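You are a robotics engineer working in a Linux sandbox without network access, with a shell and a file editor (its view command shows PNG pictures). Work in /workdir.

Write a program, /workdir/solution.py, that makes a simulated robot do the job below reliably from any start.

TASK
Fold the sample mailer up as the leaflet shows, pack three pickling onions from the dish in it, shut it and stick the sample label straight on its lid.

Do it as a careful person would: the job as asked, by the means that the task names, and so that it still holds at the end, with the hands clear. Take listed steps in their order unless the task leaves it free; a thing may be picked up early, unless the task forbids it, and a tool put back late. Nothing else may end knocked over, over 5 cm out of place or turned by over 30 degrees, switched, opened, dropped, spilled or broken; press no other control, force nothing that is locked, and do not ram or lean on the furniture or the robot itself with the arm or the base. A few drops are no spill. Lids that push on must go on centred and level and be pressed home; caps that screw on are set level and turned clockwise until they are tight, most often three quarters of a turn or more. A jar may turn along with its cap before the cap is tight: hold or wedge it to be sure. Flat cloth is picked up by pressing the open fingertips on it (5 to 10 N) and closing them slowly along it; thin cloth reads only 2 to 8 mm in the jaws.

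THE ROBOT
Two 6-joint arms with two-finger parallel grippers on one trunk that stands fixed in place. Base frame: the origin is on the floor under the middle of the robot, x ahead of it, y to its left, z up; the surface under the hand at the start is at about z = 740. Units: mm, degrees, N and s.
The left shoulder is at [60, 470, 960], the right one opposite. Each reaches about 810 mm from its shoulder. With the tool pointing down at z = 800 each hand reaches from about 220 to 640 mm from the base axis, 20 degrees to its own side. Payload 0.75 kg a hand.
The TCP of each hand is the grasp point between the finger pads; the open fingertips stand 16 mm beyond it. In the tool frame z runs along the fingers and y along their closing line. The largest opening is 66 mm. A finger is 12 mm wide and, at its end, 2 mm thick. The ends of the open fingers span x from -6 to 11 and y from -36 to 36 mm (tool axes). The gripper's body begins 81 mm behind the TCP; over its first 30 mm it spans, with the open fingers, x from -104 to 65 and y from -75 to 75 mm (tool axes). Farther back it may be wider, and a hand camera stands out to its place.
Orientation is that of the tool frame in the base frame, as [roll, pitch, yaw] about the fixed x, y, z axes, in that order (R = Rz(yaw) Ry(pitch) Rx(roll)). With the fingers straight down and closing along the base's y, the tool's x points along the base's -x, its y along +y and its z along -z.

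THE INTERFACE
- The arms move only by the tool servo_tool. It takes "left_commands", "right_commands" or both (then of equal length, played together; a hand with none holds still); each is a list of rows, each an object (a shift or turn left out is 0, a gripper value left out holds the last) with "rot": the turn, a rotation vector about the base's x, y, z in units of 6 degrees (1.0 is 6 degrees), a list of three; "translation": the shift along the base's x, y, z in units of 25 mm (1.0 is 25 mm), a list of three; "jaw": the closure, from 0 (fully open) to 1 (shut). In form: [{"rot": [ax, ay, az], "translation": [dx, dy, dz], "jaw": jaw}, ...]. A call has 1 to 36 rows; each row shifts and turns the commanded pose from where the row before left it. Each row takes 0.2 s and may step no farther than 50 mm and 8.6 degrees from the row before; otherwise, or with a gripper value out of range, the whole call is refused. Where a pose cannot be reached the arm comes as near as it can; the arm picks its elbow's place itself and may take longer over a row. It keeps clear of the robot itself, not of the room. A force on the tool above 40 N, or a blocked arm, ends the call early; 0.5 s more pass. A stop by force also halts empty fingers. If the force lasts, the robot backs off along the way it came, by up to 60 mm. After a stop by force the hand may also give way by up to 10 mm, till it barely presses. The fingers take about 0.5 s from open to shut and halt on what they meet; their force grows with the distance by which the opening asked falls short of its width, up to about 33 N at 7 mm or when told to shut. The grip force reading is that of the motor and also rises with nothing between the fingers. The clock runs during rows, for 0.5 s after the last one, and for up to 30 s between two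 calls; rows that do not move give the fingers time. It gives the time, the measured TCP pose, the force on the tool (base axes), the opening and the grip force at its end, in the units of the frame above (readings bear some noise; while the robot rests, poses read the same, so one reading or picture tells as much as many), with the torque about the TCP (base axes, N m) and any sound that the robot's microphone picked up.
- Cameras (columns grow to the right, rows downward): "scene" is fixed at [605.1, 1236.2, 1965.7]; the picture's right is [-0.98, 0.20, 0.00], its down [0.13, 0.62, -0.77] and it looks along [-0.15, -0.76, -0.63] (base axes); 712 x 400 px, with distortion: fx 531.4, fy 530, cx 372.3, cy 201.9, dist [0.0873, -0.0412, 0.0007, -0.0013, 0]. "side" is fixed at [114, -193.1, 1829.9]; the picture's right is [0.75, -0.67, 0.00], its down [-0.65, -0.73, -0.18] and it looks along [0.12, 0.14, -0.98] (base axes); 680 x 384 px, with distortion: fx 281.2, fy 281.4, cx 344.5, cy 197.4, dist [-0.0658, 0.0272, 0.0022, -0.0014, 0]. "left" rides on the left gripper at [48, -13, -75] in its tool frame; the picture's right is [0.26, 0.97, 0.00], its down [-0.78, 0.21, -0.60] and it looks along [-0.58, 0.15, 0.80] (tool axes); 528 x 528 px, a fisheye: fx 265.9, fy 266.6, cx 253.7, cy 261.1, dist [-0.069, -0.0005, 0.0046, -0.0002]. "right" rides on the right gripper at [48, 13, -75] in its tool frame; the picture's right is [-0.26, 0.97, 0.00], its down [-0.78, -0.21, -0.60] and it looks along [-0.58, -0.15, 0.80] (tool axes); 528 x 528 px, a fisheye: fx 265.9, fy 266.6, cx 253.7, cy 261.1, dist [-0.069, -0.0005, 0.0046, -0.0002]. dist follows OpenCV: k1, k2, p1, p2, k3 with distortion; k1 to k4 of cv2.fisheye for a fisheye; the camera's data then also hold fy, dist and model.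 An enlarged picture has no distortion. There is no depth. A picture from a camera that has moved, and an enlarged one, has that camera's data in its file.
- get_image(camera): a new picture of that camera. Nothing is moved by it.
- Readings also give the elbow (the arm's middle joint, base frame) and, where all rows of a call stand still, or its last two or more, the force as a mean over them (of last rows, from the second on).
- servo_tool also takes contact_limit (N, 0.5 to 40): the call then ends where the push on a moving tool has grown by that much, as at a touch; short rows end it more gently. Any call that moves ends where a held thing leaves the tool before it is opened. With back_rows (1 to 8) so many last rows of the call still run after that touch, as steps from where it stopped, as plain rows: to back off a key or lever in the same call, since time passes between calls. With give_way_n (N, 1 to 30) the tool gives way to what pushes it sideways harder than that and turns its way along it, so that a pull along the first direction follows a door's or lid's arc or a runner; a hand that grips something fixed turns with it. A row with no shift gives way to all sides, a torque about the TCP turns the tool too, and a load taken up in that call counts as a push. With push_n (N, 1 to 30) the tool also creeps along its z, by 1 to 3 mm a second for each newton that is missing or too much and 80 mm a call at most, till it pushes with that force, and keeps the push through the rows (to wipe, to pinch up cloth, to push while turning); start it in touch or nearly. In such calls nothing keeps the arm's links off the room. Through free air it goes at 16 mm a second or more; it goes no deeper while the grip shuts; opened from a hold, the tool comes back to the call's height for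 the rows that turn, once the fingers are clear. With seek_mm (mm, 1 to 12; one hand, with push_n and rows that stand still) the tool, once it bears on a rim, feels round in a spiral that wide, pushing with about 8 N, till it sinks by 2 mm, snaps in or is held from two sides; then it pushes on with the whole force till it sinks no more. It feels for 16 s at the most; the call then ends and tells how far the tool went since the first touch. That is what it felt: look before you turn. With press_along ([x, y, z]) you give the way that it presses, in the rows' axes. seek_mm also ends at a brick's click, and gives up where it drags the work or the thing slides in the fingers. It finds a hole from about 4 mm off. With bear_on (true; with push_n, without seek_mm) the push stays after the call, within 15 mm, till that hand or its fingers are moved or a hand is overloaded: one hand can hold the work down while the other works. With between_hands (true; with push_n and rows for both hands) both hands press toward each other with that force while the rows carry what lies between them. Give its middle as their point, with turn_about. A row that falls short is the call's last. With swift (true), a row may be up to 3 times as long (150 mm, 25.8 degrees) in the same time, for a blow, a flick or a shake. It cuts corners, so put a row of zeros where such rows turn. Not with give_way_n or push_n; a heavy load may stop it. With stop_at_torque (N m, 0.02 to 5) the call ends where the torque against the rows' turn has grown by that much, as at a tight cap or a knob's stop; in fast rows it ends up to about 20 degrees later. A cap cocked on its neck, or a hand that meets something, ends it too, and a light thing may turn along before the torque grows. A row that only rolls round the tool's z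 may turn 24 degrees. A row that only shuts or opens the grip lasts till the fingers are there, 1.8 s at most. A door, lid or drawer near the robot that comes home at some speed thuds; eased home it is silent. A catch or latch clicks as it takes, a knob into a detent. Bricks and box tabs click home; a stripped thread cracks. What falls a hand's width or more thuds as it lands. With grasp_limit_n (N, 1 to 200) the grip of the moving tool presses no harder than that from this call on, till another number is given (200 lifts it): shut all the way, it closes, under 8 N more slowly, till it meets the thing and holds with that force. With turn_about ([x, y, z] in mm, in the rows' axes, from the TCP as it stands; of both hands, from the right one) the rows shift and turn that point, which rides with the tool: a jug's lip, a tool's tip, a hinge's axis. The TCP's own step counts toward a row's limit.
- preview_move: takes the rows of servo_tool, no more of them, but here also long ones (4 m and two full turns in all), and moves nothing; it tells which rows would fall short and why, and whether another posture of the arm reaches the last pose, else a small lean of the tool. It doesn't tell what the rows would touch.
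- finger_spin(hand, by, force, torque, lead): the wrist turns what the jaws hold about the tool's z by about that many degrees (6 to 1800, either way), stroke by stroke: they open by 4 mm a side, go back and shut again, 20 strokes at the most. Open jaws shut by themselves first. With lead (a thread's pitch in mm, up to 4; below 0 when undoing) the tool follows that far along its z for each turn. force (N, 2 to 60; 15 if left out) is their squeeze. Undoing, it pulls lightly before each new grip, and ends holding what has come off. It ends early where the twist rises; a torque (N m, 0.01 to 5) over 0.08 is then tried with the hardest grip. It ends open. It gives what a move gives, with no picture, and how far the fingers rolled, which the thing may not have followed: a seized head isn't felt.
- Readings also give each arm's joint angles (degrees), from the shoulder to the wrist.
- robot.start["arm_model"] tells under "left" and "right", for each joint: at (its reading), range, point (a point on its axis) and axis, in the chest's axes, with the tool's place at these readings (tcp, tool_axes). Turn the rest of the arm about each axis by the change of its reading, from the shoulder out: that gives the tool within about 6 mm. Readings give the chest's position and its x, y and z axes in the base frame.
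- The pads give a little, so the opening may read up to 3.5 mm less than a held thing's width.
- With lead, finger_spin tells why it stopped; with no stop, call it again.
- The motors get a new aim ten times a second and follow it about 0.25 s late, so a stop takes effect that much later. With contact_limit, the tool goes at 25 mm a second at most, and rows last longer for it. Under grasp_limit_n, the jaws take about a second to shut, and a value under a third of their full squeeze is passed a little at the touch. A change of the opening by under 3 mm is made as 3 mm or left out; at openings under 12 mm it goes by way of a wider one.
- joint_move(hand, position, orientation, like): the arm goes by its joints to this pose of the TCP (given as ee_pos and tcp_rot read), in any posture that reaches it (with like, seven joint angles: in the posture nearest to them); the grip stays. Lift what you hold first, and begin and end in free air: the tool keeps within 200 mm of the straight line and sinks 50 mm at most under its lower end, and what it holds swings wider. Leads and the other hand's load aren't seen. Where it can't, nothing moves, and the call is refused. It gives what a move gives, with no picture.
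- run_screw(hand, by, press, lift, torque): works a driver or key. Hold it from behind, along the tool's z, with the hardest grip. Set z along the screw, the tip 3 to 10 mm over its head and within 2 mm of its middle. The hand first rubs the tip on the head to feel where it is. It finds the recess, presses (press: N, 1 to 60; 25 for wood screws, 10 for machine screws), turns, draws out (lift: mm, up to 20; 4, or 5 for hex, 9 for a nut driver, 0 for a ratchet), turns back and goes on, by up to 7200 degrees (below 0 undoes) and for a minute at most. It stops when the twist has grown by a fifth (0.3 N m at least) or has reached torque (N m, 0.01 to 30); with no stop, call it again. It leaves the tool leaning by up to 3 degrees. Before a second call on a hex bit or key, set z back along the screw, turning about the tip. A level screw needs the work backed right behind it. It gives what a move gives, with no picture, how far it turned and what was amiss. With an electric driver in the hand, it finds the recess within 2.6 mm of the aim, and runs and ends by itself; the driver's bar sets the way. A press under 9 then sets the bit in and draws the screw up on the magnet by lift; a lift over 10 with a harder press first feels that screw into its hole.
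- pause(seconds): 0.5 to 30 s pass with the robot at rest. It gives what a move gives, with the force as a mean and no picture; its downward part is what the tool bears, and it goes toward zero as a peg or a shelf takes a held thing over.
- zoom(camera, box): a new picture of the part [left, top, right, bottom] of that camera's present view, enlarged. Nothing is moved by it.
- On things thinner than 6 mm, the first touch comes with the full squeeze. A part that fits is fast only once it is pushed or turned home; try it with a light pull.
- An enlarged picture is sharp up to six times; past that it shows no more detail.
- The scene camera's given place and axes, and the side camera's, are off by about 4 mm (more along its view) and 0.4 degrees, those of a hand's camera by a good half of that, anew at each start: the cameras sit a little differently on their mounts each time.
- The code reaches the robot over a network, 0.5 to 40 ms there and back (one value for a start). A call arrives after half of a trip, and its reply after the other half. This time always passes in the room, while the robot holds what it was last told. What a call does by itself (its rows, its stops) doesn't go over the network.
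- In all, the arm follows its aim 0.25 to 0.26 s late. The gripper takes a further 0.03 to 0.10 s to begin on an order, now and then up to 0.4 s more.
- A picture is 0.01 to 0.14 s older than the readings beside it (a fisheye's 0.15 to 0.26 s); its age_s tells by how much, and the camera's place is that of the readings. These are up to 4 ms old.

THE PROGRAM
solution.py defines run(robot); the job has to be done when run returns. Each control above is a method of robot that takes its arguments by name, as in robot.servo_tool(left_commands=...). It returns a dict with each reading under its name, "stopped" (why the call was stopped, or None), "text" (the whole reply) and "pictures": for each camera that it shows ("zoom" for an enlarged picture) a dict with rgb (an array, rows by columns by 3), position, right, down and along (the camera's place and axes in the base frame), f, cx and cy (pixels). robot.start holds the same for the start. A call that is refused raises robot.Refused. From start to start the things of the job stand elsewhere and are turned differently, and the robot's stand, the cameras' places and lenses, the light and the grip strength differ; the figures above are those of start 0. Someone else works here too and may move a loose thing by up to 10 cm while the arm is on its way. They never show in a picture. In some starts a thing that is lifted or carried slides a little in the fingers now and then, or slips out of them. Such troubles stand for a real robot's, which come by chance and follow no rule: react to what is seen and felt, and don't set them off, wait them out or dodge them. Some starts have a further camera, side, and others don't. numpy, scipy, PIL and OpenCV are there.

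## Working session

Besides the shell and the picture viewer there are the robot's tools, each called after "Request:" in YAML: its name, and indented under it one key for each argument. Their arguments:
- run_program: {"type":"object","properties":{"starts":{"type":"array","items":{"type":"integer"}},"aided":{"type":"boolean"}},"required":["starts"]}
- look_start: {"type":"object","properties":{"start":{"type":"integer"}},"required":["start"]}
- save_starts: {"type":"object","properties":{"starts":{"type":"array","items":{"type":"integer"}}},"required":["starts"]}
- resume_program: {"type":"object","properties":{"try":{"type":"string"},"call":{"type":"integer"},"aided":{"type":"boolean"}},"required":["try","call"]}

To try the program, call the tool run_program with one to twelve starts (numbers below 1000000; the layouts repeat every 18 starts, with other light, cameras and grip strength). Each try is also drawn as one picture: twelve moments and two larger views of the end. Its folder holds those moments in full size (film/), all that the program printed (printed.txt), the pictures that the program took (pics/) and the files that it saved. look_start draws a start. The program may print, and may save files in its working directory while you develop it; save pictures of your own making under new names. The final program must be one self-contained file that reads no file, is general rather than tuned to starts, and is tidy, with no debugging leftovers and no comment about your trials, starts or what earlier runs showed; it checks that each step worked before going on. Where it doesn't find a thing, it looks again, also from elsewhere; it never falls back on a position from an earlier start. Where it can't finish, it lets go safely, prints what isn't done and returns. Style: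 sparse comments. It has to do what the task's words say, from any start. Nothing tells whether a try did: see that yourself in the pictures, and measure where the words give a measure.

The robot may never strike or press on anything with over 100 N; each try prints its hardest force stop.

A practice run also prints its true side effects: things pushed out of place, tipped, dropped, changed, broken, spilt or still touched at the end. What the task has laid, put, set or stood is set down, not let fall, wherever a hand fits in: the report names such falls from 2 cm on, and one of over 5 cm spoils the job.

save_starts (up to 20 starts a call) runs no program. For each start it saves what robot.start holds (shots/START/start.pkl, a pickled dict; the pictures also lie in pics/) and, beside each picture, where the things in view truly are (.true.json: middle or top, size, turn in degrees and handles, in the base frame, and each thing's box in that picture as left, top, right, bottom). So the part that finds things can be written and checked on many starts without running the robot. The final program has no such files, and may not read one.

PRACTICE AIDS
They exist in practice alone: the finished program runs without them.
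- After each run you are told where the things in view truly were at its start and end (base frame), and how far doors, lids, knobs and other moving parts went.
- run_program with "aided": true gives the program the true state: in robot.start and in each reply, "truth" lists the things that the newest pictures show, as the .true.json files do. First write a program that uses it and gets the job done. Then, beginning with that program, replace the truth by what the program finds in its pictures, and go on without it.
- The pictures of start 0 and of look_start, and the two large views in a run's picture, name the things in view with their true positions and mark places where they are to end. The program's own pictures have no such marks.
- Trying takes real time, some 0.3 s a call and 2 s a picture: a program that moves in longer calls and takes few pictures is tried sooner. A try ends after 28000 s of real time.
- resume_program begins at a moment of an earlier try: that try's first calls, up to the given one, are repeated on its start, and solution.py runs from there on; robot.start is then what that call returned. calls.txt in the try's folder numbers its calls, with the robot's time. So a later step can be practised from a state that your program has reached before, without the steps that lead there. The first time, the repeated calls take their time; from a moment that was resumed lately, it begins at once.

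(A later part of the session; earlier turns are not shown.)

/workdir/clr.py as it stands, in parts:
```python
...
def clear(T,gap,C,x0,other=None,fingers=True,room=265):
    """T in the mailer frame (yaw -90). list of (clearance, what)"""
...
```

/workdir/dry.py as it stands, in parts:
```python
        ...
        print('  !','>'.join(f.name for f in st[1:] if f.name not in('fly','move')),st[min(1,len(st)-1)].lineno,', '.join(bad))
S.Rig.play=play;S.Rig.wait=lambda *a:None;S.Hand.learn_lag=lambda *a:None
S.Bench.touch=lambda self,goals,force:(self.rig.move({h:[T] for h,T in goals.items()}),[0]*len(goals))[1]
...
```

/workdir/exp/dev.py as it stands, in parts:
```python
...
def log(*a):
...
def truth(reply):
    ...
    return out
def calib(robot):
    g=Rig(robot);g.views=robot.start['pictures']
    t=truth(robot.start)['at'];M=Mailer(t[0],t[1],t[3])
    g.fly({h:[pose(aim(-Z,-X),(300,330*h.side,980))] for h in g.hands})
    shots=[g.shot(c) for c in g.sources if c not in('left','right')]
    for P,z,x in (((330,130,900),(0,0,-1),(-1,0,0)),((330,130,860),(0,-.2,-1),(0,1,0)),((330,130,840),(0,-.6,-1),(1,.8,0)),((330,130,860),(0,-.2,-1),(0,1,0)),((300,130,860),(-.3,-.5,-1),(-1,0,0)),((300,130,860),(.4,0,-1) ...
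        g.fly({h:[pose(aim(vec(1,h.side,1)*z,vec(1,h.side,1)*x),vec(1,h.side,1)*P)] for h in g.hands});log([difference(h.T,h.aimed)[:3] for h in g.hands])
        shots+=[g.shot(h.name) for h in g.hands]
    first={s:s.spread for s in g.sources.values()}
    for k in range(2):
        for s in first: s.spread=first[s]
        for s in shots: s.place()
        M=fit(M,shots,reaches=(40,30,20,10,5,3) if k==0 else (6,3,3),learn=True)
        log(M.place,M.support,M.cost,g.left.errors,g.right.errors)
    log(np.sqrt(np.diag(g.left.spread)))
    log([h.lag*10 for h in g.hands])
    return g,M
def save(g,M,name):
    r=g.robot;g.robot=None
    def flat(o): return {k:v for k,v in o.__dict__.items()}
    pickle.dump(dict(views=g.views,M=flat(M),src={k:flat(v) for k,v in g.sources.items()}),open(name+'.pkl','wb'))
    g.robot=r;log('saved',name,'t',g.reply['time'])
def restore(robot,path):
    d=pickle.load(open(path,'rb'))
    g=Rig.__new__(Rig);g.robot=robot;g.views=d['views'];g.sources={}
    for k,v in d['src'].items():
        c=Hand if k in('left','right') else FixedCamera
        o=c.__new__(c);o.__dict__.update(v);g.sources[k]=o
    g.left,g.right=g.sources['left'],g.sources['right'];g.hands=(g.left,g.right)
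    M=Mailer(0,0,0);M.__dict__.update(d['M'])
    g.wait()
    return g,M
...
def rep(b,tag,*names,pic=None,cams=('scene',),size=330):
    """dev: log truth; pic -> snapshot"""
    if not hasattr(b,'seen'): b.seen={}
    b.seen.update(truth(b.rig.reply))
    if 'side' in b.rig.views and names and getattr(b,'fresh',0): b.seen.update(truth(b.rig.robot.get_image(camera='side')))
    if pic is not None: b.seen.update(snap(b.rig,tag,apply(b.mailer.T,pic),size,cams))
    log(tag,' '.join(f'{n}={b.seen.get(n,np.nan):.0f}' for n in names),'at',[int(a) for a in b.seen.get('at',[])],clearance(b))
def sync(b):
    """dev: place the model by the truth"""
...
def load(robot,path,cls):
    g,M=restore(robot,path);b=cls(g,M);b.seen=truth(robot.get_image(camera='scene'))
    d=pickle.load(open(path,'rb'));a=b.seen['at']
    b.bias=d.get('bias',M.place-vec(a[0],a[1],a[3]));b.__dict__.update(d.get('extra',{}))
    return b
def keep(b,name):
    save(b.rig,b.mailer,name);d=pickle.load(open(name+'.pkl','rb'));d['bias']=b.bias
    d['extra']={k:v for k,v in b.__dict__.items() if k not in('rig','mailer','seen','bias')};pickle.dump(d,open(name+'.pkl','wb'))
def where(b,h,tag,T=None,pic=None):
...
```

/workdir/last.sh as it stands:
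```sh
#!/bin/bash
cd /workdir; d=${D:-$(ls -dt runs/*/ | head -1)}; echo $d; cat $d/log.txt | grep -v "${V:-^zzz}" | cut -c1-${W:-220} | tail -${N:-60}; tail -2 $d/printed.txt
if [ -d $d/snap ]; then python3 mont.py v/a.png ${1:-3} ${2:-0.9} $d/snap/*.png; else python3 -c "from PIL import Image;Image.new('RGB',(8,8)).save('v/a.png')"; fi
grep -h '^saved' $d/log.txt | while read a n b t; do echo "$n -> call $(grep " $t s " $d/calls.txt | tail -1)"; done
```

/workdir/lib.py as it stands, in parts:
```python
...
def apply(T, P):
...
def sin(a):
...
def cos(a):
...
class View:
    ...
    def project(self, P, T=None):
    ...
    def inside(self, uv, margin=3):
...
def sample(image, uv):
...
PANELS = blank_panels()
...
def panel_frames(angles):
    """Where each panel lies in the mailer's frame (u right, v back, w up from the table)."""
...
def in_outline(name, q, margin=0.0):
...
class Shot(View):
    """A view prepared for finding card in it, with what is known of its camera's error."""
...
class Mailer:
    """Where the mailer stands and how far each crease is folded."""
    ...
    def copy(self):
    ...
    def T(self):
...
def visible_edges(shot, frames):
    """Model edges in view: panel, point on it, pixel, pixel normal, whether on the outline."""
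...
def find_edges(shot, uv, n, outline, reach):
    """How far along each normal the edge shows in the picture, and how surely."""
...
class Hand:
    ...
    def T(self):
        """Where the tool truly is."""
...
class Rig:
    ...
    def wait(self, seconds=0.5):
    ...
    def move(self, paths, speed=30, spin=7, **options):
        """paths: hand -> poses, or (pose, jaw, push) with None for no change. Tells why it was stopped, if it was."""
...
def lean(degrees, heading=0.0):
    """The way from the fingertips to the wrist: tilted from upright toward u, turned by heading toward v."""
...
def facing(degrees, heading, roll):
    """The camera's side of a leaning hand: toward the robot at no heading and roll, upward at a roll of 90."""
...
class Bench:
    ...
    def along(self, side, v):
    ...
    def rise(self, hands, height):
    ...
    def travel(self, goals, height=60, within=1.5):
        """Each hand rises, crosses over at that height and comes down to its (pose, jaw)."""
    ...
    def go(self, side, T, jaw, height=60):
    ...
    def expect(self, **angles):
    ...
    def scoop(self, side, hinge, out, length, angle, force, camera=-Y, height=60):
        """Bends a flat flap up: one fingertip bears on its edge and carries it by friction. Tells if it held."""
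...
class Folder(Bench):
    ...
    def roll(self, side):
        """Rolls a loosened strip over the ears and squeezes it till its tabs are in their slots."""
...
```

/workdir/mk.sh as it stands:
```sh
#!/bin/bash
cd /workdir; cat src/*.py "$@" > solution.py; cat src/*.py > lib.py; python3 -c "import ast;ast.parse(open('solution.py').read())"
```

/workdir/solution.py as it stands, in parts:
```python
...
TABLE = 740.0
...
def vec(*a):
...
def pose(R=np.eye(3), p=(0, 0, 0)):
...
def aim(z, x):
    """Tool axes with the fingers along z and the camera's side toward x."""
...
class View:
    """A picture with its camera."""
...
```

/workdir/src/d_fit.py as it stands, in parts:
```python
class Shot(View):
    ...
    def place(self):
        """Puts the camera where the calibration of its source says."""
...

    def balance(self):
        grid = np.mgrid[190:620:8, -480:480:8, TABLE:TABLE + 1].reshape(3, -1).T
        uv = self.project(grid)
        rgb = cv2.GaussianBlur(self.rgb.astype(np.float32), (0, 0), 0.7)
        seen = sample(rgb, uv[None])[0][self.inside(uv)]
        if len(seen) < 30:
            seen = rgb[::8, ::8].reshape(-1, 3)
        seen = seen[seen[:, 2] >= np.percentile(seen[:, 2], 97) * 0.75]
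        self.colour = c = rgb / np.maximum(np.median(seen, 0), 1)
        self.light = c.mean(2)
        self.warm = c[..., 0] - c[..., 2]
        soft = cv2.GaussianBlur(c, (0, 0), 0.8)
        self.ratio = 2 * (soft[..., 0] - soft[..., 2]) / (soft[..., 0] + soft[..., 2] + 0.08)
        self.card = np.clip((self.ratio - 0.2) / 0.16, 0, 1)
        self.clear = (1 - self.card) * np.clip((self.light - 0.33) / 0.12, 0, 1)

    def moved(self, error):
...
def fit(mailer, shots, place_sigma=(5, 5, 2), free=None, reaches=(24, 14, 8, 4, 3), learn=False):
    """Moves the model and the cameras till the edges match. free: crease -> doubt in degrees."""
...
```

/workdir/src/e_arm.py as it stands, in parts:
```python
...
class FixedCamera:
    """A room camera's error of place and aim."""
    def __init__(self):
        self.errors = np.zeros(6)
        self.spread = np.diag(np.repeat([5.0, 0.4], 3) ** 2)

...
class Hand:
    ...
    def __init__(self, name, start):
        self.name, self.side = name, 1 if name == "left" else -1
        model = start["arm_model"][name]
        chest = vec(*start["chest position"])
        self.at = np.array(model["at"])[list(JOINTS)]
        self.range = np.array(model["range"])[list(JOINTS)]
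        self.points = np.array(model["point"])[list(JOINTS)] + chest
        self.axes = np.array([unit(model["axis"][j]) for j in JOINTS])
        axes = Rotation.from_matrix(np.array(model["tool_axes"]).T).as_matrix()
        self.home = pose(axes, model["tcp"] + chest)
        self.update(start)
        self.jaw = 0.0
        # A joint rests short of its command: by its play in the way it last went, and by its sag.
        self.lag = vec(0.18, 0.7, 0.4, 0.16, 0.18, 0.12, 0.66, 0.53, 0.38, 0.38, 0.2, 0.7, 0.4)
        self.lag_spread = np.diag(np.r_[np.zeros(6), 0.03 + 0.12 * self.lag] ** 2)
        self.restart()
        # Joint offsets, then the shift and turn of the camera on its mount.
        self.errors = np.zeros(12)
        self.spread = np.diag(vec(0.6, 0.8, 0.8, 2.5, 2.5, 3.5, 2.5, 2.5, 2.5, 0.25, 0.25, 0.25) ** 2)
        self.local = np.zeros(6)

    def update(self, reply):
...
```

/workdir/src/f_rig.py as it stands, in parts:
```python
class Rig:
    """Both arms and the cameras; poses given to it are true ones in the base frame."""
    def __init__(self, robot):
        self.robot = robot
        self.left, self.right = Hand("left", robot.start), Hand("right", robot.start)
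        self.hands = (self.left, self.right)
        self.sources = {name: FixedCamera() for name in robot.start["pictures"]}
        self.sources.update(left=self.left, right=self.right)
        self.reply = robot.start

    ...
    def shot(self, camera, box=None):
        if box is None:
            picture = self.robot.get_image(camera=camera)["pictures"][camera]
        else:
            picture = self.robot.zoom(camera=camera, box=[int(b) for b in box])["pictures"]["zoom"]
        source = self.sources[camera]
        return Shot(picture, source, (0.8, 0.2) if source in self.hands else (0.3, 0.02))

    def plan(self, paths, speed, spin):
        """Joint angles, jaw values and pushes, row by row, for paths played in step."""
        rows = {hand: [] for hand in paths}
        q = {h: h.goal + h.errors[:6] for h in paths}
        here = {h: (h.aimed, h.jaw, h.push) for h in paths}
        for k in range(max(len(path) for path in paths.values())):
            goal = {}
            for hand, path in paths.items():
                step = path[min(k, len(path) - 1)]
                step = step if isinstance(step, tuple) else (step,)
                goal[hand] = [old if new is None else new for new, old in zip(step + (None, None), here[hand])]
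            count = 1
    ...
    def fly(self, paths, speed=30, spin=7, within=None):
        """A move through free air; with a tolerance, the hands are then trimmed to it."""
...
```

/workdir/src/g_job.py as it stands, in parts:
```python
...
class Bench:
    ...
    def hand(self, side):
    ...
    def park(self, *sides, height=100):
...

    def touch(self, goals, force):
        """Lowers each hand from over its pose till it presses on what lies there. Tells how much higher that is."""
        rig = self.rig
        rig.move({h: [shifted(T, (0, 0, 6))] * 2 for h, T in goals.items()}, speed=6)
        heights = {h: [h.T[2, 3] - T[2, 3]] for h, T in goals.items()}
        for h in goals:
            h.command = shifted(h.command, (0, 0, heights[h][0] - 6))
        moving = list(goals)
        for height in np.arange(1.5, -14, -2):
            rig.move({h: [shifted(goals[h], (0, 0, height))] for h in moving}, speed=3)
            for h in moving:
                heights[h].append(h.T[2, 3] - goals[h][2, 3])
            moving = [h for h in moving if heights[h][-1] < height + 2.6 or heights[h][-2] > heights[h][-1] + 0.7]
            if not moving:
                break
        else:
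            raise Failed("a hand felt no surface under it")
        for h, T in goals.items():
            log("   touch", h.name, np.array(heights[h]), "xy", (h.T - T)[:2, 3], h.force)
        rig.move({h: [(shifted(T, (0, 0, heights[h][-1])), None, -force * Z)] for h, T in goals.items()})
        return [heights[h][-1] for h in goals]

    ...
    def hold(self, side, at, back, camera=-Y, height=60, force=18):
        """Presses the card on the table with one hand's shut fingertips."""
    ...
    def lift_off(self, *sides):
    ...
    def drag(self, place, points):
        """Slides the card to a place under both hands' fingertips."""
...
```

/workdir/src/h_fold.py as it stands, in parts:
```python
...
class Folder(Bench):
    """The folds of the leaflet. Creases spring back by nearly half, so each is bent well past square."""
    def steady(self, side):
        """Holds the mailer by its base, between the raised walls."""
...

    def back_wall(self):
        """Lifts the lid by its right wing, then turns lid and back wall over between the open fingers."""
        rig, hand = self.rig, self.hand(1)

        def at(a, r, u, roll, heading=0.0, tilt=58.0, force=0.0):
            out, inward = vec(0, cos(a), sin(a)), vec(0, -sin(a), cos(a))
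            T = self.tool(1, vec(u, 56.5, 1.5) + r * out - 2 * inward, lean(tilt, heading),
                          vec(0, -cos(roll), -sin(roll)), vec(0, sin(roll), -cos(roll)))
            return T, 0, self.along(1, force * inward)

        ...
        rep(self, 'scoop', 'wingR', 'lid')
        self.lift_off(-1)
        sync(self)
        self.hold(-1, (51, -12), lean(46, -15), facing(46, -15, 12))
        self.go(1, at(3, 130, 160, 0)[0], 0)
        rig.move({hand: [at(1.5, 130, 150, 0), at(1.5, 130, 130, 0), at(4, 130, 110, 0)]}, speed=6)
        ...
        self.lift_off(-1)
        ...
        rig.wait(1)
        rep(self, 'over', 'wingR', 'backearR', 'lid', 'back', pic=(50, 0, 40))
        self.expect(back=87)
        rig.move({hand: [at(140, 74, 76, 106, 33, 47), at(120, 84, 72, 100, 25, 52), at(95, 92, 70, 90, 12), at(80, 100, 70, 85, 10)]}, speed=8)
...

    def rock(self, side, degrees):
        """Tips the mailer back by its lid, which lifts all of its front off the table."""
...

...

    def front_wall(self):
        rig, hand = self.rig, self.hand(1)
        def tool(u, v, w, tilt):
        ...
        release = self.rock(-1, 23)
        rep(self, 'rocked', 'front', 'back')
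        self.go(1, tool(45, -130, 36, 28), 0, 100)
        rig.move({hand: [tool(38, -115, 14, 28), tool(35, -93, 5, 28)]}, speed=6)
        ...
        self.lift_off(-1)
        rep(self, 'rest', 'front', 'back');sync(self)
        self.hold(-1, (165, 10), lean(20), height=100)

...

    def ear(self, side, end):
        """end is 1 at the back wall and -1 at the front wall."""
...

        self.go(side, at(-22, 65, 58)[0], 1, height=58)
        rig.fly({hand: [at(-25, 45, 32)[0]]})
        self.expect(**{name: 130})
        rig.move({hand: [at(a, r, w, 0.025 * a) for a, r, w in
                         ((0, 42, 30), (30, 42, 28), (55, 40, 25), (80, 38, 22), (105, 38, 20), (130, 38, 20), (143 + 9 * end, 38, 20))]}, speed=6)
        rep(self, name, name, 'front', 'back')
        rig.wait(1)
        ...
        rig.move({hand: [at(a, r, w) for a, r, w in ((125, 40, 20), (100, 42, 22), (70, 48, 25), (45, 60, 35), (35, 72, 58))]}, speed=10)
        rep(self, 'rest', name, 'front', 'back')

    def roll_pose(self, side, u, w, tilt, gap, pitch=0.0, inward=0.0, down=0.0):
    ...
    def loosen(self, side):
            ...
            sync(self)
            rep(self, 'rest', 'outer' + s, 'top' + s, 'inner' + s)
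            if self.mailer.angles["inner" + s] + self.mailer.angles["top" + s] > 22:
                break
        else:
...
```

View /workdir/v/a.png

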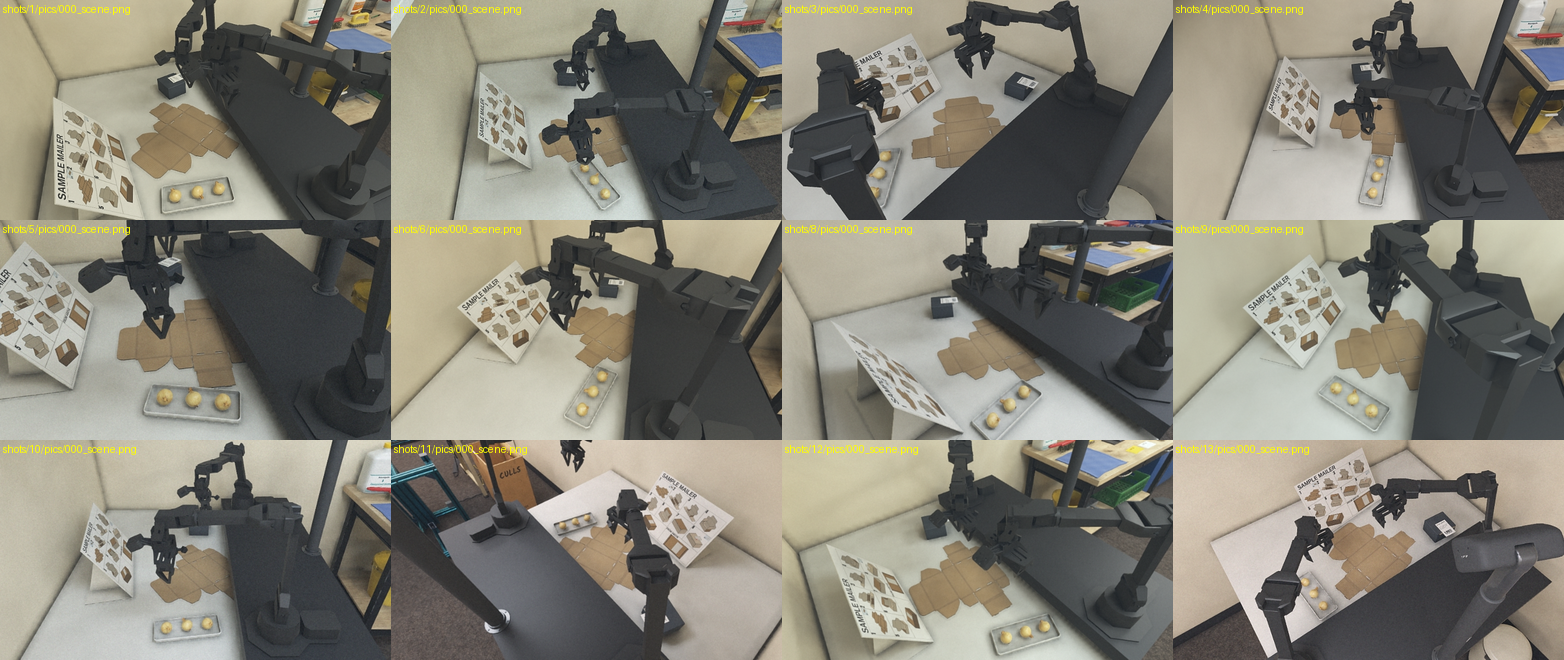

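```bash
cd /workdir; cat >> src/d_fit.py <<'E'


def panel_grid(step):
    grid = np.mgrid[-240:240:step, -125:295:step, 0:1].reshape(3, -1).T.astype(float)
    return [grid[in_outline(name, grid, 2)] for name in PANELS]


PANEL_GRID = panel_grid(16)


def search(mailer, shots, reach, turns):
    """The place, within reach of the present one, at which most of the model falls on card."""
    best = mailer.copy()
    points = np.vstack([apply(F, P) for F, P in zip(panel_frames(mailer.angles).values(), PANEL_GRID)])
    for step, span, yaws in ((20, reach, turns), (5, 15, np.arange(-6, 7, 2))):
        shifts = np.mgrid[-span:span + 1:step, -span:span + 1:step, 0:1].reshape(3, -1).T
        scores = []
        for yaw in yaws:
            P = apply(Mailer(*best.place + (0, 0, yaw)).T, points) + shifts[:, None]
            score = -0.01 * (np.linalg.norm(shifts, axis=1) + abs(yaw))
            for shot in shots:
                uv = shot.project(P)
                score = score + np.sum(sample(shot.card - shot.clear, uv) * shot.inside(uv), 1)
            scores.append(score)
        i, j = np.unravel_index(np.argmax(scores), np.shape(scores))
        best.place = best.place + (*shifts[j, :2], yaws[i])
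    return best


def agreement(mailer, shots, reach=2):
    """How well the pictures bear out the model: its outline filled, and its edges."""
    frames, total = mailer.frames(), 0.0
    for shot in shots:
        mask = np.zeros(shot.card.shape, np.uint8)
        for k, (_, _, _, outline) in enumerate(PANELS.values()):
            corners = np.c_[outline, np.zeros(len(outline))]
            rim = np.linspace(corners, np.roll(corners, -1, 0), 4, endpoint=False, axis=1).reshape(-1, 3)
            cv2.fillPoly(mask, [np.rint(shot.project(apply(frames[k], rim)) * 8).astype(np.int32)], 1, shift=3)
        scale = np.linalg.norm(shot.T[:3, 3] - frames[0][:3, 3]) / shot.f[0]
        total += np.sum((shot.card - shot.clear)[mask > 0]) * scale ** 2 / 60
        _, _, uv, n, outline = visible_edges(shot, frames)
        if len(uv):
            seen = sample(np.maximum(shot.card, shot.clear), np.stack([uv - 3 * n, uv + 3 * n])).min(0)
            total += np.sum(find_edges(shot, uv, n, outline, reach)[1] - 0.3 * seen * np.where(outline, 1, 0.5))
    return total
E
cat > t.py <<'E'
from lib import *
import pickle,json,time
np.set_printoptions(precision=1,suppress=True)
for k in range(18):
    st=pickle.load(open(f'shots/{k}/start.pkl','rb'))
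    t=[t for c in ('scene','side') for t in json.load(open(f'shots/{k}/pics/000_{c}.true.json'))['things'] if t['name']=='sample mailer'][0]
    if k==0: print(t)
    out=[]
    for cams in (('scene',),('scene','left','right'),('scene','side','left','right')):
        shots=[Shot(st['pictures'][c]) for c in cams];t0=time.time()
        M=search(Mailer(300,0,-90),shots,160,np.arange(-180,180,10))
        out.append((M.place-(*t['centre'][:2],t['yaw'])).round().astype(int).tolist())
    print(k,out,round(time.time()-t0,1))
E
./mk.sh exp/dev.py; python3 t.py
```

```text
{'name': 'sample mailer', 'centre': [288.0, 25.0, 741.0], 'size': [196.0, 113.0, 3.0], 'yaw': -59.0, 'tilt': 0, 'foot_top_z': [740.0, 743.0], 'box': [367, 225, 430, 272]}
0 [[-8, -15, 1], [7, -10, 5], [7, -10, 5]] 1.2
1 [[14, -2, -1], [-6, -7, -1], [-6, -7, -1]] 1.3
2 [[-3, -7, 0], [-8, 13, -2], [2, 3, 0]] 1.2
3 [[8, 5, 0], [-12, 10, 2], [-2, 5, 0]] 1.2
4 [[7, -12, -1], [-18, 18, -1], [-8, 3, -3]] 1.3
5 [[3, -16, -1], [3, -16, 1], [3, -11, -1]] 1.3
6 [[-2, -4, -1], [3, -14, 3], [-2, -14, 1]] 1.3
7 [[-3, -7, 0], [2, -7, -2], [7, -7, 0]] 1.2
8 [[3, 2, -1], [-2, 2, -1], [-2, -3, -1]] 1.2
9 [[11, 2, 1], [1, -13, 1], [6, 2, -1]] 1.2
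10 [[4, 16, 0], [14, 6, 0], [9, 1, 2]] 1.1
11 [[67, -50, 8], [7, -15, 2], [7, -15, 2]] 1.1
12 [[-1, 2, -1], [-1, 7, -1], [9, 2, -1]] 1.1
13 [[6, -3, 1], [1, -8, -1], [6, -3, 1]] 1.1
14 [[0, -7, -1], [5, -17, 3], [5, -12, 1]] 1.1
15 [[1, 6, 0], [-9, 16, -4], [1, 6, 0]] 1.1
16 [[-1, -7, 1], [-11, -12, 1], [-6, -7, -1]] 1.1
17 [[-1, -3, 1], [-11, -3, 3], [-1, 2, -1]] 1.1
```

```bash
cd /workdir; python3 - <<'E'
s=open('src/d_fit.py').read()
old=s[s.index("    def balance(self):"):s.index("        self.light = c.mean(2)")]
new='''    def table_colour(self):
        grid = np.mgrid[190:620:8, -480:480:8, TABLE:TABLE + 1].reshape(3, -1).T
        uv = self.project(grid)
        seen = sample(self.rgb, uv[None])[0][self.inside(uv)]
        if len(seen) < 30:
            seen = self.rgb[::8, ::8].reshape(-1, 3)
        return np.maximum(np.median(seen[seen[:, 2] >= np.percentile(seen[:, 2], 97) * 0.75], 0), 1)

    def balance(self):
        white = self.source.white if self.source and self.source.white is not None else self.table_colour()
        self.colour = c = cv2.GaussianBlur(self.rgb.astype(np.float32), (0, 0), 0.7) / np.float32(white)
'''
s=s.replace(old,new)
open('src/d_fit.py','w').write(s)
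s=open('src/e_arm.py').read()
s=s.replace("        self.errors = np.zeros(6)\n        self.spread = np.diag(np.repeat","        self.errors, self.white = np.zeros(6), None\n        self.spread = np.diag(np.repeat")
s=s.replace("        self.errors = np.zeros(12)\n","        self.errors, self.white = np.zeros(12), None\n")
open('src/e_arm.py','w').write(s)
s=open('src/f_rig.py').read()
s=s.replace('''        self.sources = {name: FixedCamera() for name in robot.start["pictures"]}
        self.sources.update(left=self.left, right=self.right)
''','''        self.fixed = {n: View(p) for n, p in robot.start["pictures"].items() if n not in ("left", "right")}
        self.sources = {"left": self.left, "right": self.right, **{name: FixedCamera() for name in self.fixed}}
''')
s=s.replace('''        if box is None:
            picture = self.robot.get_image(camera=camera)["pictures"][camera]
        else:
            picture = self.robot.zoom(camera=camera, box=[int(b) for b in box])["pictures"]["zoom"]
        source = self.sources[camera]
        return Shot(picture, source, (0.8, 0.2) if source in self.hands else (0.3, 0.02))
''','''        if box is None:
            picture = seen(self.robot.get_image(camera=camera))["pictures"][camera]
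        else:
            picture = seen(self.robot.zoom(camera=camera, box=[int(b) for b in box]))["pictures"]["zoom"]
        source = self.sources[camera]
        return Shot(picture, source, (0.8, 0.2) if source in self.hands else (0.3, 0.02))

    def close_ups(self, points, margin):
        """What each room camera shows of these points and that many mm around them."""
        shots = []
        for name, view in self.fixed.items():
            uv, size = view.project(points), view.rgb.shape[1::-1]
            pad = margin * view.f[0] / np.linalg.norm(points.mean(0) - view.T[:3, 3])
            low, high = np.clip([uv.min(0) - pad, uv.max(0) + pad], 0, size)
            if min(high - low) > 20:
                shots.append(self.shot(name, [*low, *high]))
        return shots
''')
open('src/f_rig.py','w').write(s)
s=open('src/g_job.py').read()
s=s.replace('''    def touch(self''','''    def views(self):
        rig, frames = self.rig, self.mailer.frames()
        points = np.vstack([apply(F, P[::4]) for F, P in zip(frames, PANEL_GRID) if len(P)])
        return rig.close_ups(points, 70) + [rig.shot(hand.name) for hand in rig.hands]

    def look(self, **ranges):
        """Finds the mailer anew, with the named creases anywhere in their ranges. Tells how far it has moved."""
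        before, shots = self.mailer, self.views()
        free = {name: 3.0 for name, angle in before.angles.items() if abs(angle) > 0.5}
        free.update({name: 8.0 for name in ranges})

        def fitted(guess):
            for shot in shots:
                shot.place()
            return fit(guess, shots, (8, 8, 4), free, (16, 9, 5, 3, 3))

        found = fitted(before)
        elsewhere = search(before, shots, 120, np.arange(-30, 31, 10))
        if np.abs((elsewhere.place - found.place) * (1, 1, 3)).max() > 14:
            found = max([(agreement(m, shots), k, m) for k, m in enumerate(fitted(g) for g in (elsewhere, before))])[2]
        for name, (low, high) in ranges.items():
            guesses = [Mailer(*found.place, {**found.angles, name: a}) for a in np.arange(low, high + 1, 7.0)]
            guess = max(guesses + [found], key=lambda m: agreement(m, shots, 4))
            if abs(guess.angles[name] - found.angles[name]) > 7:
                found = fitted(guess)
        self.mailer = found
        looked(self, shots, ranges)
        return np.abs((found.place - before.place) * (1, 1, 2)).max()

    def touch(self''')
open('src/g_job.py','w').write(s)
s=open('exp/dev.py').read()
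s+='''
FRESH={}
def seen(r):
    FRESH.update(truth(r));return r
def looked(b,shots,names):
    M=b.mailer;t=dict(FRESH);FRESH.clear();a=t.get('at');looked.n=getattr(looked,'n',0)+1
    if not hasattr(b,'seen'): b.seen={}
    b.seen.update(t)
    import traceback;st=[f.name for f in traceback.extract_stack() if f.filename.endswith('solution.py')]
    off=[f'{k}={M.angles[k]:.0f}/{t.get(k,np.nan):.0f}'+(f'~{M.doubt[k]:.0f}' if k in names else '') for k in M.angles if k in names or abs(M.angles[k]-t.get(k,M.angles[k]))>5]
    log(f'look{looked.n}',st[-3],M.place.round().astype(int),'err',M.place-vec(a[0],a[1],a[3]) if a else '?','sup %.0f'%M.support,*off)
    os.makedirs('looks',exist_ok=True)
    pickle.dump(dict(M=M.__dict__,t=t,shots=[{k:(cv2.imencode('.png',v)[1] if k=='rgb' else v) for k,v in s.__dict__.items() if k in('rgb','T','f','c','k','fisheye','start','pivot','basis','sigma','error','given','state')}|{'src':[n for n,v in b.rig.sources.items() if v is s.source][0]} for s in shots],src={k:v.__dict__ for k,v in b.rig.sources.items()}),open(f'looks/{looked.n}.pkl','wb'))
'''
s=s.replace("    M=Mailer(0,0,0);M.__dict__.update(d['M'])\n","    M=Mailer(0,0,0);M.__dict__.update(d['M']);g.fixed={n:View(p) for n,p in g.views.items() if n not in('left','right')}\n")
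s=s.replace("def keep(b,name):\n    save(b.rig,b.mailer,name);d=pickle.load(open(name+'.pkl','rb'));d['bias']=b.bias","def keep(b,name):\n    save(b.rig,b.mailer,name);d=pickle.load(open(name+'.pkl','rb'));d['bias']=0")
s=s.replace("b.seen=truth(robot.get_image(camera='scene'))\n    d=pickle.load(open(path,'rb'));a=b.seen['at']\n    b.bias=d.get('bias',M.place-vec(a[0],a[1],a[3]));","b.seen={}\n    d=pickle.load(open(path,'rb'))\n    b.bias=d.get('bias',0);")
i=s.index('def calib(');j=s.index('def save(')
s=s[:i]+s[j:]
open('exp/dev.py','w').write(s)

s=open('src/g_job.py').read()
s+='''

def calibrate(rig):
    """Finds the flat blank and, by viewing it from many sides, the errors of the arms and the cameras."""
    def stand(at, z, x):
        rig.fly({h: [pose(aim(vec(1, h.side, 1) * z, vec(1, h.side, 1) * x), vec(1, h.side, 1) * at)] for h in rig.hands})
        return [rig.shot(h.name) for h in rig.hands]

    shots = stand((300, 330, 980), -Z, -X) + [rig.shot(name) for name in rig.fixed]
    for shot in shots:
        shot.source.white = shot.table_colour()
    shots = shots[2:] + rig.close_ups(np.mgrid[150:601:450, -300:301:600, TABLE:TABLE + 1].reshape(3, -1).T, 0)
    for at, z, x in (((330, 130, 900), (0, 0, -1), (-1, 0, 0)), ((330, 130, 860), (0, -0.2, -1), (0, 1, 0)),
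                     ((330, 130, 840), (0, -0.6, -1), (1, 0.8, 0)), ((330, 130, 860), (0, -0.2, -1), (0, 1, 0)),
                     ((300, 130, 860), (-0.3, -0.5, -1), (-1, 0, 0)), ((300, 130, 860), (0.4, 0, -1), (-1, -1, 0))):
        shots += stand(at, z, x)
    mailer = search(Mailer(300, 0, -90), shots, 180, np.arange(-180, 180, 10))
    spreads = {source: source.spread for source in rig.sources.values()}
    for reaches in ((40, 30, 20, 10, 5, 3), (6, 3, 3)):
        for source, spread in spreads.items():
            source.spread = spread
        for shot in shots:
            shot.place()
        mailer = fit(mailer, shots, (15, 15, 6), reaches=reaches, learn=True)
    log('calib', mailer.place, mailer.support, mailer.cost, FRESH.get('at'), rig.left.errors, rig.right.errors)
    return mailer
'''
open('src/g_job.py','w').write(s)

s=open('src/h_fold.py').read()
s=s.replace("""        self.lift_off(-1)
        sync(self)
        self.hold(-1, (51""","""        self.lift_off(-1)
        self.look(wingR=(0, 20))
        self.hold(-1, (51""")
s=s.replace("""        self.lift_off(-1)
        sync(self)
        self.hold(-1, (165, 20)""","""        self.lift_off(-1)
        self.look(back=(0, 70))
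        self.hold(-1, (165, 20)""")
s=s.replace("""        sync(self)
        rep(self, 'rest', 'wingR', 'backearR', 'lid', 'back')""","""        self.look(back=(40, 100), backearL=(-15, 0), backearR=(-15, 0))""")
s=s.replace("        rep(self, 'rest', 'front', 'back');sync(self)\n","        self.look(front=(0, 60))\n")
s=s.replace("        sync(self)\n        rep(self, 'rest', 'front', 'back')","        self.look(front=(40, 100), frontearL=(-15, 0), frontearR=(-15, 0))")
s=s.replace("        rep(self, 'rocked', 'front', 'back')\n","")
s=s.replace("""            sync(self)
            rep(self, 'rest', 'outer' + s, 'top' + s, 'inner' + s)
""","""            self.look(**{"inner" + s: (0, 50), "top" + s: (0, 30)})
""")
s=s.replace("        rep(self, 'rest', 'outer' + s, 'top' + s, 'inner' + s)\n\n","        self.look(**{\"outer\" + s: (0, 50), \"inner\" + s: (10, 60)})\n\n")
s=s.replace("        rep(self, 'over', 'wingR', 'backearR', 'lid', 'back', pic=(50, 0, 40))\n","")
open('src/h_fold.py','w').write(s)
E
grep -n 'sync(' src/*.py
cat > exp/e26.py <<'E'

def run(robot):
    g=Rig(robot);g.views=robot.start['pictures'];b=Folder(g,calibrate(g));L,R=g.hands;keep(b,'s0')
    b.drag(vec(295,-30,-90),(112,88));b.look()
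    b.back_wall();keep(b,'s4')
    b.park(1,-1);b.look()
    b.drag(vec(390,-45,-90),(150,-10));b.look();keep(b,'s5')
    b.front_wall();b.park(-1);b.look();keep(b,'s6')
E
./mk.sh exp/dev.py exp/e26.py
```

```text
(no output)
```

Request:
run_program:
  starts: [7]
  aided: true

```text
start 7: the program ran to its end; ended at 281 s after 217 calls; force stops 0; side effects: none; picture: runs/090_start7/film.png
truly, at the start (base frame, mm): sample mailer middle [338.0, -23.0, 741.0], turned -60.0 degrees; pickling onion middle [272.0, 278.0, 764.0], turned -90.0 degrees; sample mailer inside top [341.0, -21.0, 743.0], turned -60.0 degrees; pickling onion middle [348.0, 272.0, 765.0], turned -90.0 degrees; pickling onion middle [424.0, 277.0, 763.0], turned -90.0 degrees; sample label middle [338.0, -425.0, 815.0], turned -69.0 degrees; sample mailer front wall middle [261.0, -67.0, 741.0], turned to 0.0 degrees (shut 90.0, open 0.0); sample mailer right outer wall middle [403.0, -136.0, 741.0], turned to -0.0 degrees (shut 90.0, open 0.0); sample mailer right front ear middle [322.0, -170.0, 741.0], turned to -0.0 degrees (shut 90.0, open 0.0); dish middle [348.0, 277.0, 749.0], turned -90.0 degrees; sample mailer right wall top middle [421.0, -167.0, 741.0], turned to 0.0 degrees (shut 90.0, open 0.0); sample mailer left back ear middle [353.0, 125.0, 741.0], turned to 0.0 degrees (shut 90.0, open 0.0); sample mailer left lid wing middle [435.0, 162.0, 741.0], turned to 0.0 degrees (shut 90.0, open 0.0); sample mailer back wall middle [415.0, 22.0, 741.0], turned to -0.0 degrees (shut 90.0, open 0.0); sample mailer right back ear middle [473.0, -83.0, 741.0], turned to 0.0 degrees (shut 90.0, open 0.0); sample mailer right inner wall middle [439.0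, -198.0, 741.0], turned to 0.0 degrees (shut 90.0, open 0.0)
truly, at the end (base frame, mm): sample mailer middle [413.0, -34.0, 742.0], turned -81.0 degrees; pickling onion middle [272.0, 278.0, 764.0], turned -90.0 degrees; sample mailer inside top [417.0, -34.0, 743.0], turned -81.0 degrees; pickling onion middle [348.0, 272.0, 765.0], turned -90.0 degrees; pickling onion middle [424.0, 277.0, 763.0], turned -90.0 degrees; sample label middle [338.0, -425.0, 815.0], turned -69.0 degrees; sample mailer front wall middle [352.0, -44.0, 773.0], turned to 82.1 degrees (shut 90.0, open 0.0); sample mailer left front ear middle [331.0, 74.0, 772.0], turned to -8.3 degrees (shut 90.0, open 0.0); sample mailer left inner wall middle [382.0, 165.0, 742.0], turned to 0.2 degrees (shut 90.0, open 0.0); dish middle [348.0, 277.0, 749.0], turned -90.0 degrees; sample mailer left wall top middle [387.0, 130.0, 742.0], turned to 0.8 degrees (shut 90.0, open 0.0); sample mailer right front ear middle [367.0, -163.0, 772.0], turned to -8.3 degrees (shut 90.0, open 0.0); sample mailer left outer wall middle [392.0, 95.0, 742.0], turned to 0.0 degrees (shut 90.0, open 0.0); sample mailer back wall middle [484.0, -23.0, 770.0], turned to 61.2 degrees (shut 90.0, open 0.0); sample mailer left lid wing middle [509.0, 93.0, 847.0], turned to 0.1 degrees (shut 90.0, open 0.0); sample mailer left back ear middle [467.0, 95.0, 768.0], turned to -5.7 degrees (shut 90.0, open 0.0)
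truly, parts that move: sample mailer front wall turns from 90 (shut) to 0 (open) degrees: 0 at the start, 0 to 147.3 on the way, 82.1 at the end; sample mailer right outer wall turns from 90 (shut) to 0 (open) degrees: -0 at the start, -0.1 to -0 on the way, -0 at the end; sample mailer right front ear turns from 90 (shut) to 0 (open) degrees: -0 at the start, -23.7 to 0.1 on the way, -8.3 at the end; sample mailer right wall top turns from 90 (shut) to 0 (open) degrees: 0 at the start, 0 to 0.9 on the way, 0.6 at the end; sample mailer left back ear turns from 90 (shut) to 0 (open) degrees: 0 at the start, -18.9 to 0.2 on the way, -5.7 at the end; sample mailer left lid wing turns from 90 (shut) to 0 (open) degrees: 0 at the start, 0 to 0.2 on the way, 0.1 at the end; sample mailer back wall turns from 90 (shut) to 0 (open) degrees: -0 at the start, -0 to 91.2 on the way, 61.2 at the end; sample mailer right back ear turns from 90 (shut) to 0 (open) degrees: 0 at the start, -18.9 to 0 on the way, -5.7 at the end
```

```bash
cd /workdir; V=touch W=170 N=70 ./last.sh 3 0.6
```

```text
runs/090_start7/
calib [341.2 -23.8 -60.1] 3107.2 2.4 (338.0, -23.0, 741.0, -60.0, 0) [-0.3 -0.3  0.6  1.1 -2.3  1.6 -2.3  1.1  1.7 -0.2 -0.2 -0. ] [-0.4 -0.2 -0.1  2.3 -0.8 -4.1  0.6  0.
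saved s0 t 20.4
look1 run [302 -38 -88] err [ 3.2 -1.3  0.1] sup 499
    edge err [ 5.2 -0.2 -0.5] w 65.9 g 0.8 [299, -38, 742, -88, 0] 
    seat err [ 1.1 -1.6  0.2] w 57.4 g 3.5 [299, -37, 742, -88, 0] 
    top 46 False err [-13.8  -9.9   0.5] w 19.6 g 0.1 [300, -37, 742, -88, 0] wingR=5
scoop wingR=5 lid=0 at [300, -37, 742, -88, 0] 
look2 back_wall [303 -37 -88] err [ 4.8 -1.  -0.6] sup 505 wingR=6/5~1
up wingR=9 lid=6 back=91 at [298, -35, 741, -87, 0] l:rail-topL 12
look3 back_wall [300 -33 -88] err [ 3.8 -0.6 -0.6] sup 377 back=47/46~0
look4 back_wall [297 -31 -88] err [ 4.1 -0.5  0.1] sup 299 back=74/nan~0 backearR=-6/-6~2 backearL=-2/-6~7
saved s4 t 156.8
look5 run [297 -31 -88] err [ 3.7 -0.8  0.1] sup 343
look6 run [401 -47 -90] err [ 2.6 -1.5  0.1] sup 457
saved s5 t 182.3
under front=0 back=60 at [404, -44, 754, -89, 13] 
pressed front=14 back=61 at [413, -46, 741, -84, 0] 
up front=76 back=61 at [413, -45, 741, -84, 0] 
look7 front_wall [412 -44 -84] err [ 3.3 -2.2 -0.3] sup 344 front=38/38~1 back=67/61
over front=147 back=61 at [417, -41, 741, -82, 0] hands 26
look8 front_wall [421 -43 -82] err [ 3.8 -1.6  0. ] sup 422 front=81/82~1 frontearR=-7/-8~2 frontearL=-6/-8~3
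look9 run [416 -35 -81] err [ 3.3 -1.4 -0.3] sup 513
saved s6 t 280.6
s0 -> call 25 20.4 s get_image
s4 -> call 119 156.8 s servo_tool
s5 -> call 144 182.3 s zoom
s6 -> call 214 280.6 s zoom
```

```bash
cd /workdir; python3 - <<'E'
s=open('src/h_fold.py').read()
i=s.index("    def back_wall(");j=s.index("    def rock(")
s=s[:i]+'''    def lid_pose(self, a, r, u, roll, heading=0.0, tilt=58.0, force=0.0):
        """The right hand's lower finger behind the back wall or lid, at an angle and a distance from their foot."""
        out, inward = vec(0, cos(a), sin(a)), vec(0, -sin(a), cos(a))
        T = self.tool(1, vec(u, 56.5, 1.5) + r * out - 2 * inward, lean(tilt, heading),
                      vec(0, -cos(roll), -sin(roll)), vec(0, sin(roll), -cos(roll)))
        return T, 0, self.along(1, force * inward)

    def lift_back(self):
        """Bends the lid's right wing off the table, slips a finger under it, and raises lid and back wall."""
        rig, hand, at = self.rig, self.hand(1), self.lid_pose
        self.travel({hand: (self.tool(1, vec(150, 60, 70), lean(10)), 0)})
        self.hold(-1, (30, 180), lean(35), force=14)
        self.scoop(1, (87.3, 187), (1, 0), 55.2, 30, 4.5)
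        self.lift_off(-1)
        self.look(wingR=(0, 20))
        self.hold(-1, (51, -12), lean(46, -15), facing(46, -15, 12))
        self.go(1, at(3, 130, 160, 0)[0], 0)
        rig.move({hand: [at(1.5, 130, 150, 0), at(1.5, 130, 130, 0), at(4, 130, 110, 0)]}, speed=6)
        rig.move({hand: [at(12, 128, 95, 10), at(25, 125, 82, 25), at(45, 120, 75, 45, 5), at(70, 115, 70, 70, 10),
                         at(98, 110, 70, 90, 12)]}, speed=6, spin=4)
        self.expect(back=48)
        rig.move({hand: [at(70, 115, 70, 70, 10), at(40, 120, 70, 50, 5)]}, speed=8)
        rig.fly({hand: [at(38, 115, 175, 50, 5)]}, speed=15)
        self.lift_off(-1)
        self.look(back=(0, 70))

    def crease_back(self, force):
        """Turns the back wall over onto the base and presses it."""
        rig, hand, at = self.rig, self.hand(1), self.lid_pose

        def beside(u):
            a = self.mailer.angles["back"] - 14
            return at(a, 112, u, a + 10, 8)

        self.go(1, beside(180)[0], 0)
        rig.fly({hand: [beside(70)]}, speed=15)
        over = [at(95, 96, 70, 90, 12), at(120, 84, 72, 100, 25, 52, 1), at(140, 73, 76, 106, 33, 47, 3)]
        self.expect(back=145)
        rig.move({hand: over + [at(146 + 2 * force, 66, 78, 110, 35, 45, force)]}, speed=6, spin=4)
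        rig.wait(1)
        rep(self, 'over', 'wingR', 'backearR', 'lid', 'back')
        self.expect(back=82)
        rig.move({hand: [(T, 0, np.zeros(3)) for T, _, _ in over[::-1]] + [beside(70), beside(180)]}, speed=10)
        self.look(back=(50, 100), backearL=(-15, 0), backearR=(-15, 0))

'''+s[j:]
i=s.index("    def front_wall(");j=s.index("    def ear(")
s=s[:i]+'''    def front_pose(self, a, r, u, force=0.0, jaw=0):
        """The right hand's foremost finger against the front wall's outside."""
        out, inward = vec(0, -cos(a), sin(a)), vec(0, sin(a), cos(a))
        back = lean(np.interp(a, (30, 90, 160), (28, 20, 12)), -70)
        T = self.tool(1, vec(u, -56.5, 1.5) + r * out - 2 * inward, back, vec(3, 1, 0), -Y, 66 * (1 - jaw))
        return T, jaw, self.along(1, force * inward)

    def lift_front(self):
        """Slips a finger under the tipped front edge, presses the base back down and raises the front wall."""
        rig, hand, at = self.rig, self.hand(1), self.front_pose

        def under(u, v, w):
            return self.tool(1, vec(u, v, w), lean(28, -70), vec(3, 1, 0), -Y)

        release = self.rock(-1, 23)
        self.go(1, under(45, -130, 36), 0, 100)
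        rig.move({hand: [under(38, -115, 14), under(35, -93, 5)]}, speed=6)
        rep(self, 'under', 'front', 'back')
        rig.move({self.hand(-1): release}, speed=8)
        self.hold(-1, (40, 2), lean(39, -7), facing(39, -7, 141), height=90, force=22)
        rep(self, 'pressed', 'front', 'back')
        self.expect(front=88)
        rig.move({hand: [at(a, r, 35, 3.3 * a / r) for a, r in ((15, 34), (35, 36), (55, 44), (72, 50), (92, 52))]}, speed=5)
        rep(self, 'up', 'front', 'back')
        rig.move({hand: [at(a, 54, 35) for a in (70, 45, 20)] + [at(14, 80, 35)]}, speed=8)
        self.expect(front=40)
        self.lift_off(-1)
        self.rise([hand], 110)
        self.look(front=(0, 60), back=(50, 80))

    def crease_front(self, force):
        rig, hand, at = self.rig, self.hand(1), self.front_pose
        first = max(self.mailer.angles["front"] - 24, 14)
        self.go(1, at(first, 80, -25)[0], 0, 110)
        rig.fly({hand: [at(first, 54, -25)]})
        self.expect(front=145)
        path = [at(a, r, -25, 3.3 * a / r) for a, r in ((45, 56), (75, 56), (95, 53)) if a > first]
        rig.move({hand: path + [at(115, 50, -25, 4, 0.3), at(135, 50, -25, 4, 0.7), at(150 + 2 * force, 50, -25, force, 1)]}, speed=4)
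        rig.wait(1)
        rep(self, 'over', 'front', 'back')
        self.expect(front=86)
        rig.move({hand: [at(a, 56, -25, 0, jaw) for a, jaw in ((130, 0.7), (110, 0.3), (85, 0), (62, 0))]}, speed=8)
        self.rise([hand], 110)
        self.look(front=(40, 100), frontearL=(-15, 0), frontearR=(-15, 0))

'''+s[j:]
s=s.replace('''        self.go(side, at(-22, 65, 58)[0], 1, height=58)
        rig.fly({hand: [at(-25, 45, 32)[0]]})
''','''        first = self.mailer.angles[name] - 24
        self.go(side, at(first, 65, 58)[0], 1, height=58)
        rig.fly({hand: [at(first, 45, 32)[0]]})
''').replace("((0, 42, 30), (30, 42, 28), (55, 40, 25), (80, 38, 22), (105, 38, 20), (130, 38, 20), (143 + 9 * end, 38, 20))]","((0, 42, 30), (30, 42, 28), (55, 40, 25), (80, 38, 22), (105, 38, 20), (130, 38, 20),\n                          (143 + 9 * end, 38, 20)) if a > first]")
s=s.replace("        rep(self, 'rest', name, 'front', 'back')\n","        self.look(**{name: (0, 100)})\n")
open('src/h_fold.py','w').write(s)
E
cat > exp/e26.py <<'E'

def run(robot):
    b=load(robot,'/workdir/runs/090_start7/s5.pkl',Folder);g=b.rig;L,R=g.hands
    b.lift_front();b.hold(-1,(165,10),lean(20),height=100);b.look()
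    for f in (7,10):
        if b.mailer.angles['back']<85: b.crease_back(f)
    for f in (8,11):
        if b.mailer.angles['front']<85: b.crease_front(f)
    b.lift_off(-1);b.park(-1,1);b.look();keep(b,'s6')
    b.steady(1);b.ear(-1,-1);b.ear(-1,1);keep(b,'s7')
E
sed -i 's/^S.Rig.play=play;/S.Bench.look=lambda b,**k:b.mailer.angles.update({n:v for n,v in eval(os.environ.get("SYNC","{}")).items() if n in k}) or 0\nS.Rig.play=play;/' dry.py
./mk.sh exp/dev.py exp/e26.py; LIM=4 python3 dry.py | grep '!\|FAIL' | grep -v 'fing-[a-zA-Z]* -*[0-9]*$'
```

```text
  ! lift_front 1071 r:fing-front -4, r:platform -4
  ! crease_back 1034 r:rail-wingR -15
  ! crease_front>go>travel 1080 r:platform -3
```

```bash
cd /workdir; python3 - <<'E'
s=open('src/h_fold.py').read()
s=s.replace(" + [at(14, 80, 35)]}"," + [at(18, 64, 35)]}")
s=s.replace("self.go(1, at(first, 80, -25)[0], 0, 110)","self.go(1, at(first, 64, -25)[0], 0, 110)").replace('- 24, 14)','- 24, 18)')
open('src/h_fold.py','w').write(s)
E
./mk.sh exp/dev.py exp/e26.py; sed -n 1034p solution.py | cut -c1-120; LIM=4 python3 dry.py | grep '!\|FAIL' | grep -v 'fing-[a-zA-Z]* -*[0-9]*$'
```

```text
        rig.move({hand: [(T, 0, np.zeros(3)) for T, _, _ in over[::-1]] + [beside(70), beside(180)]}, speed=10)
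  ! crease_back 1034 r:rail-wingR -15
```

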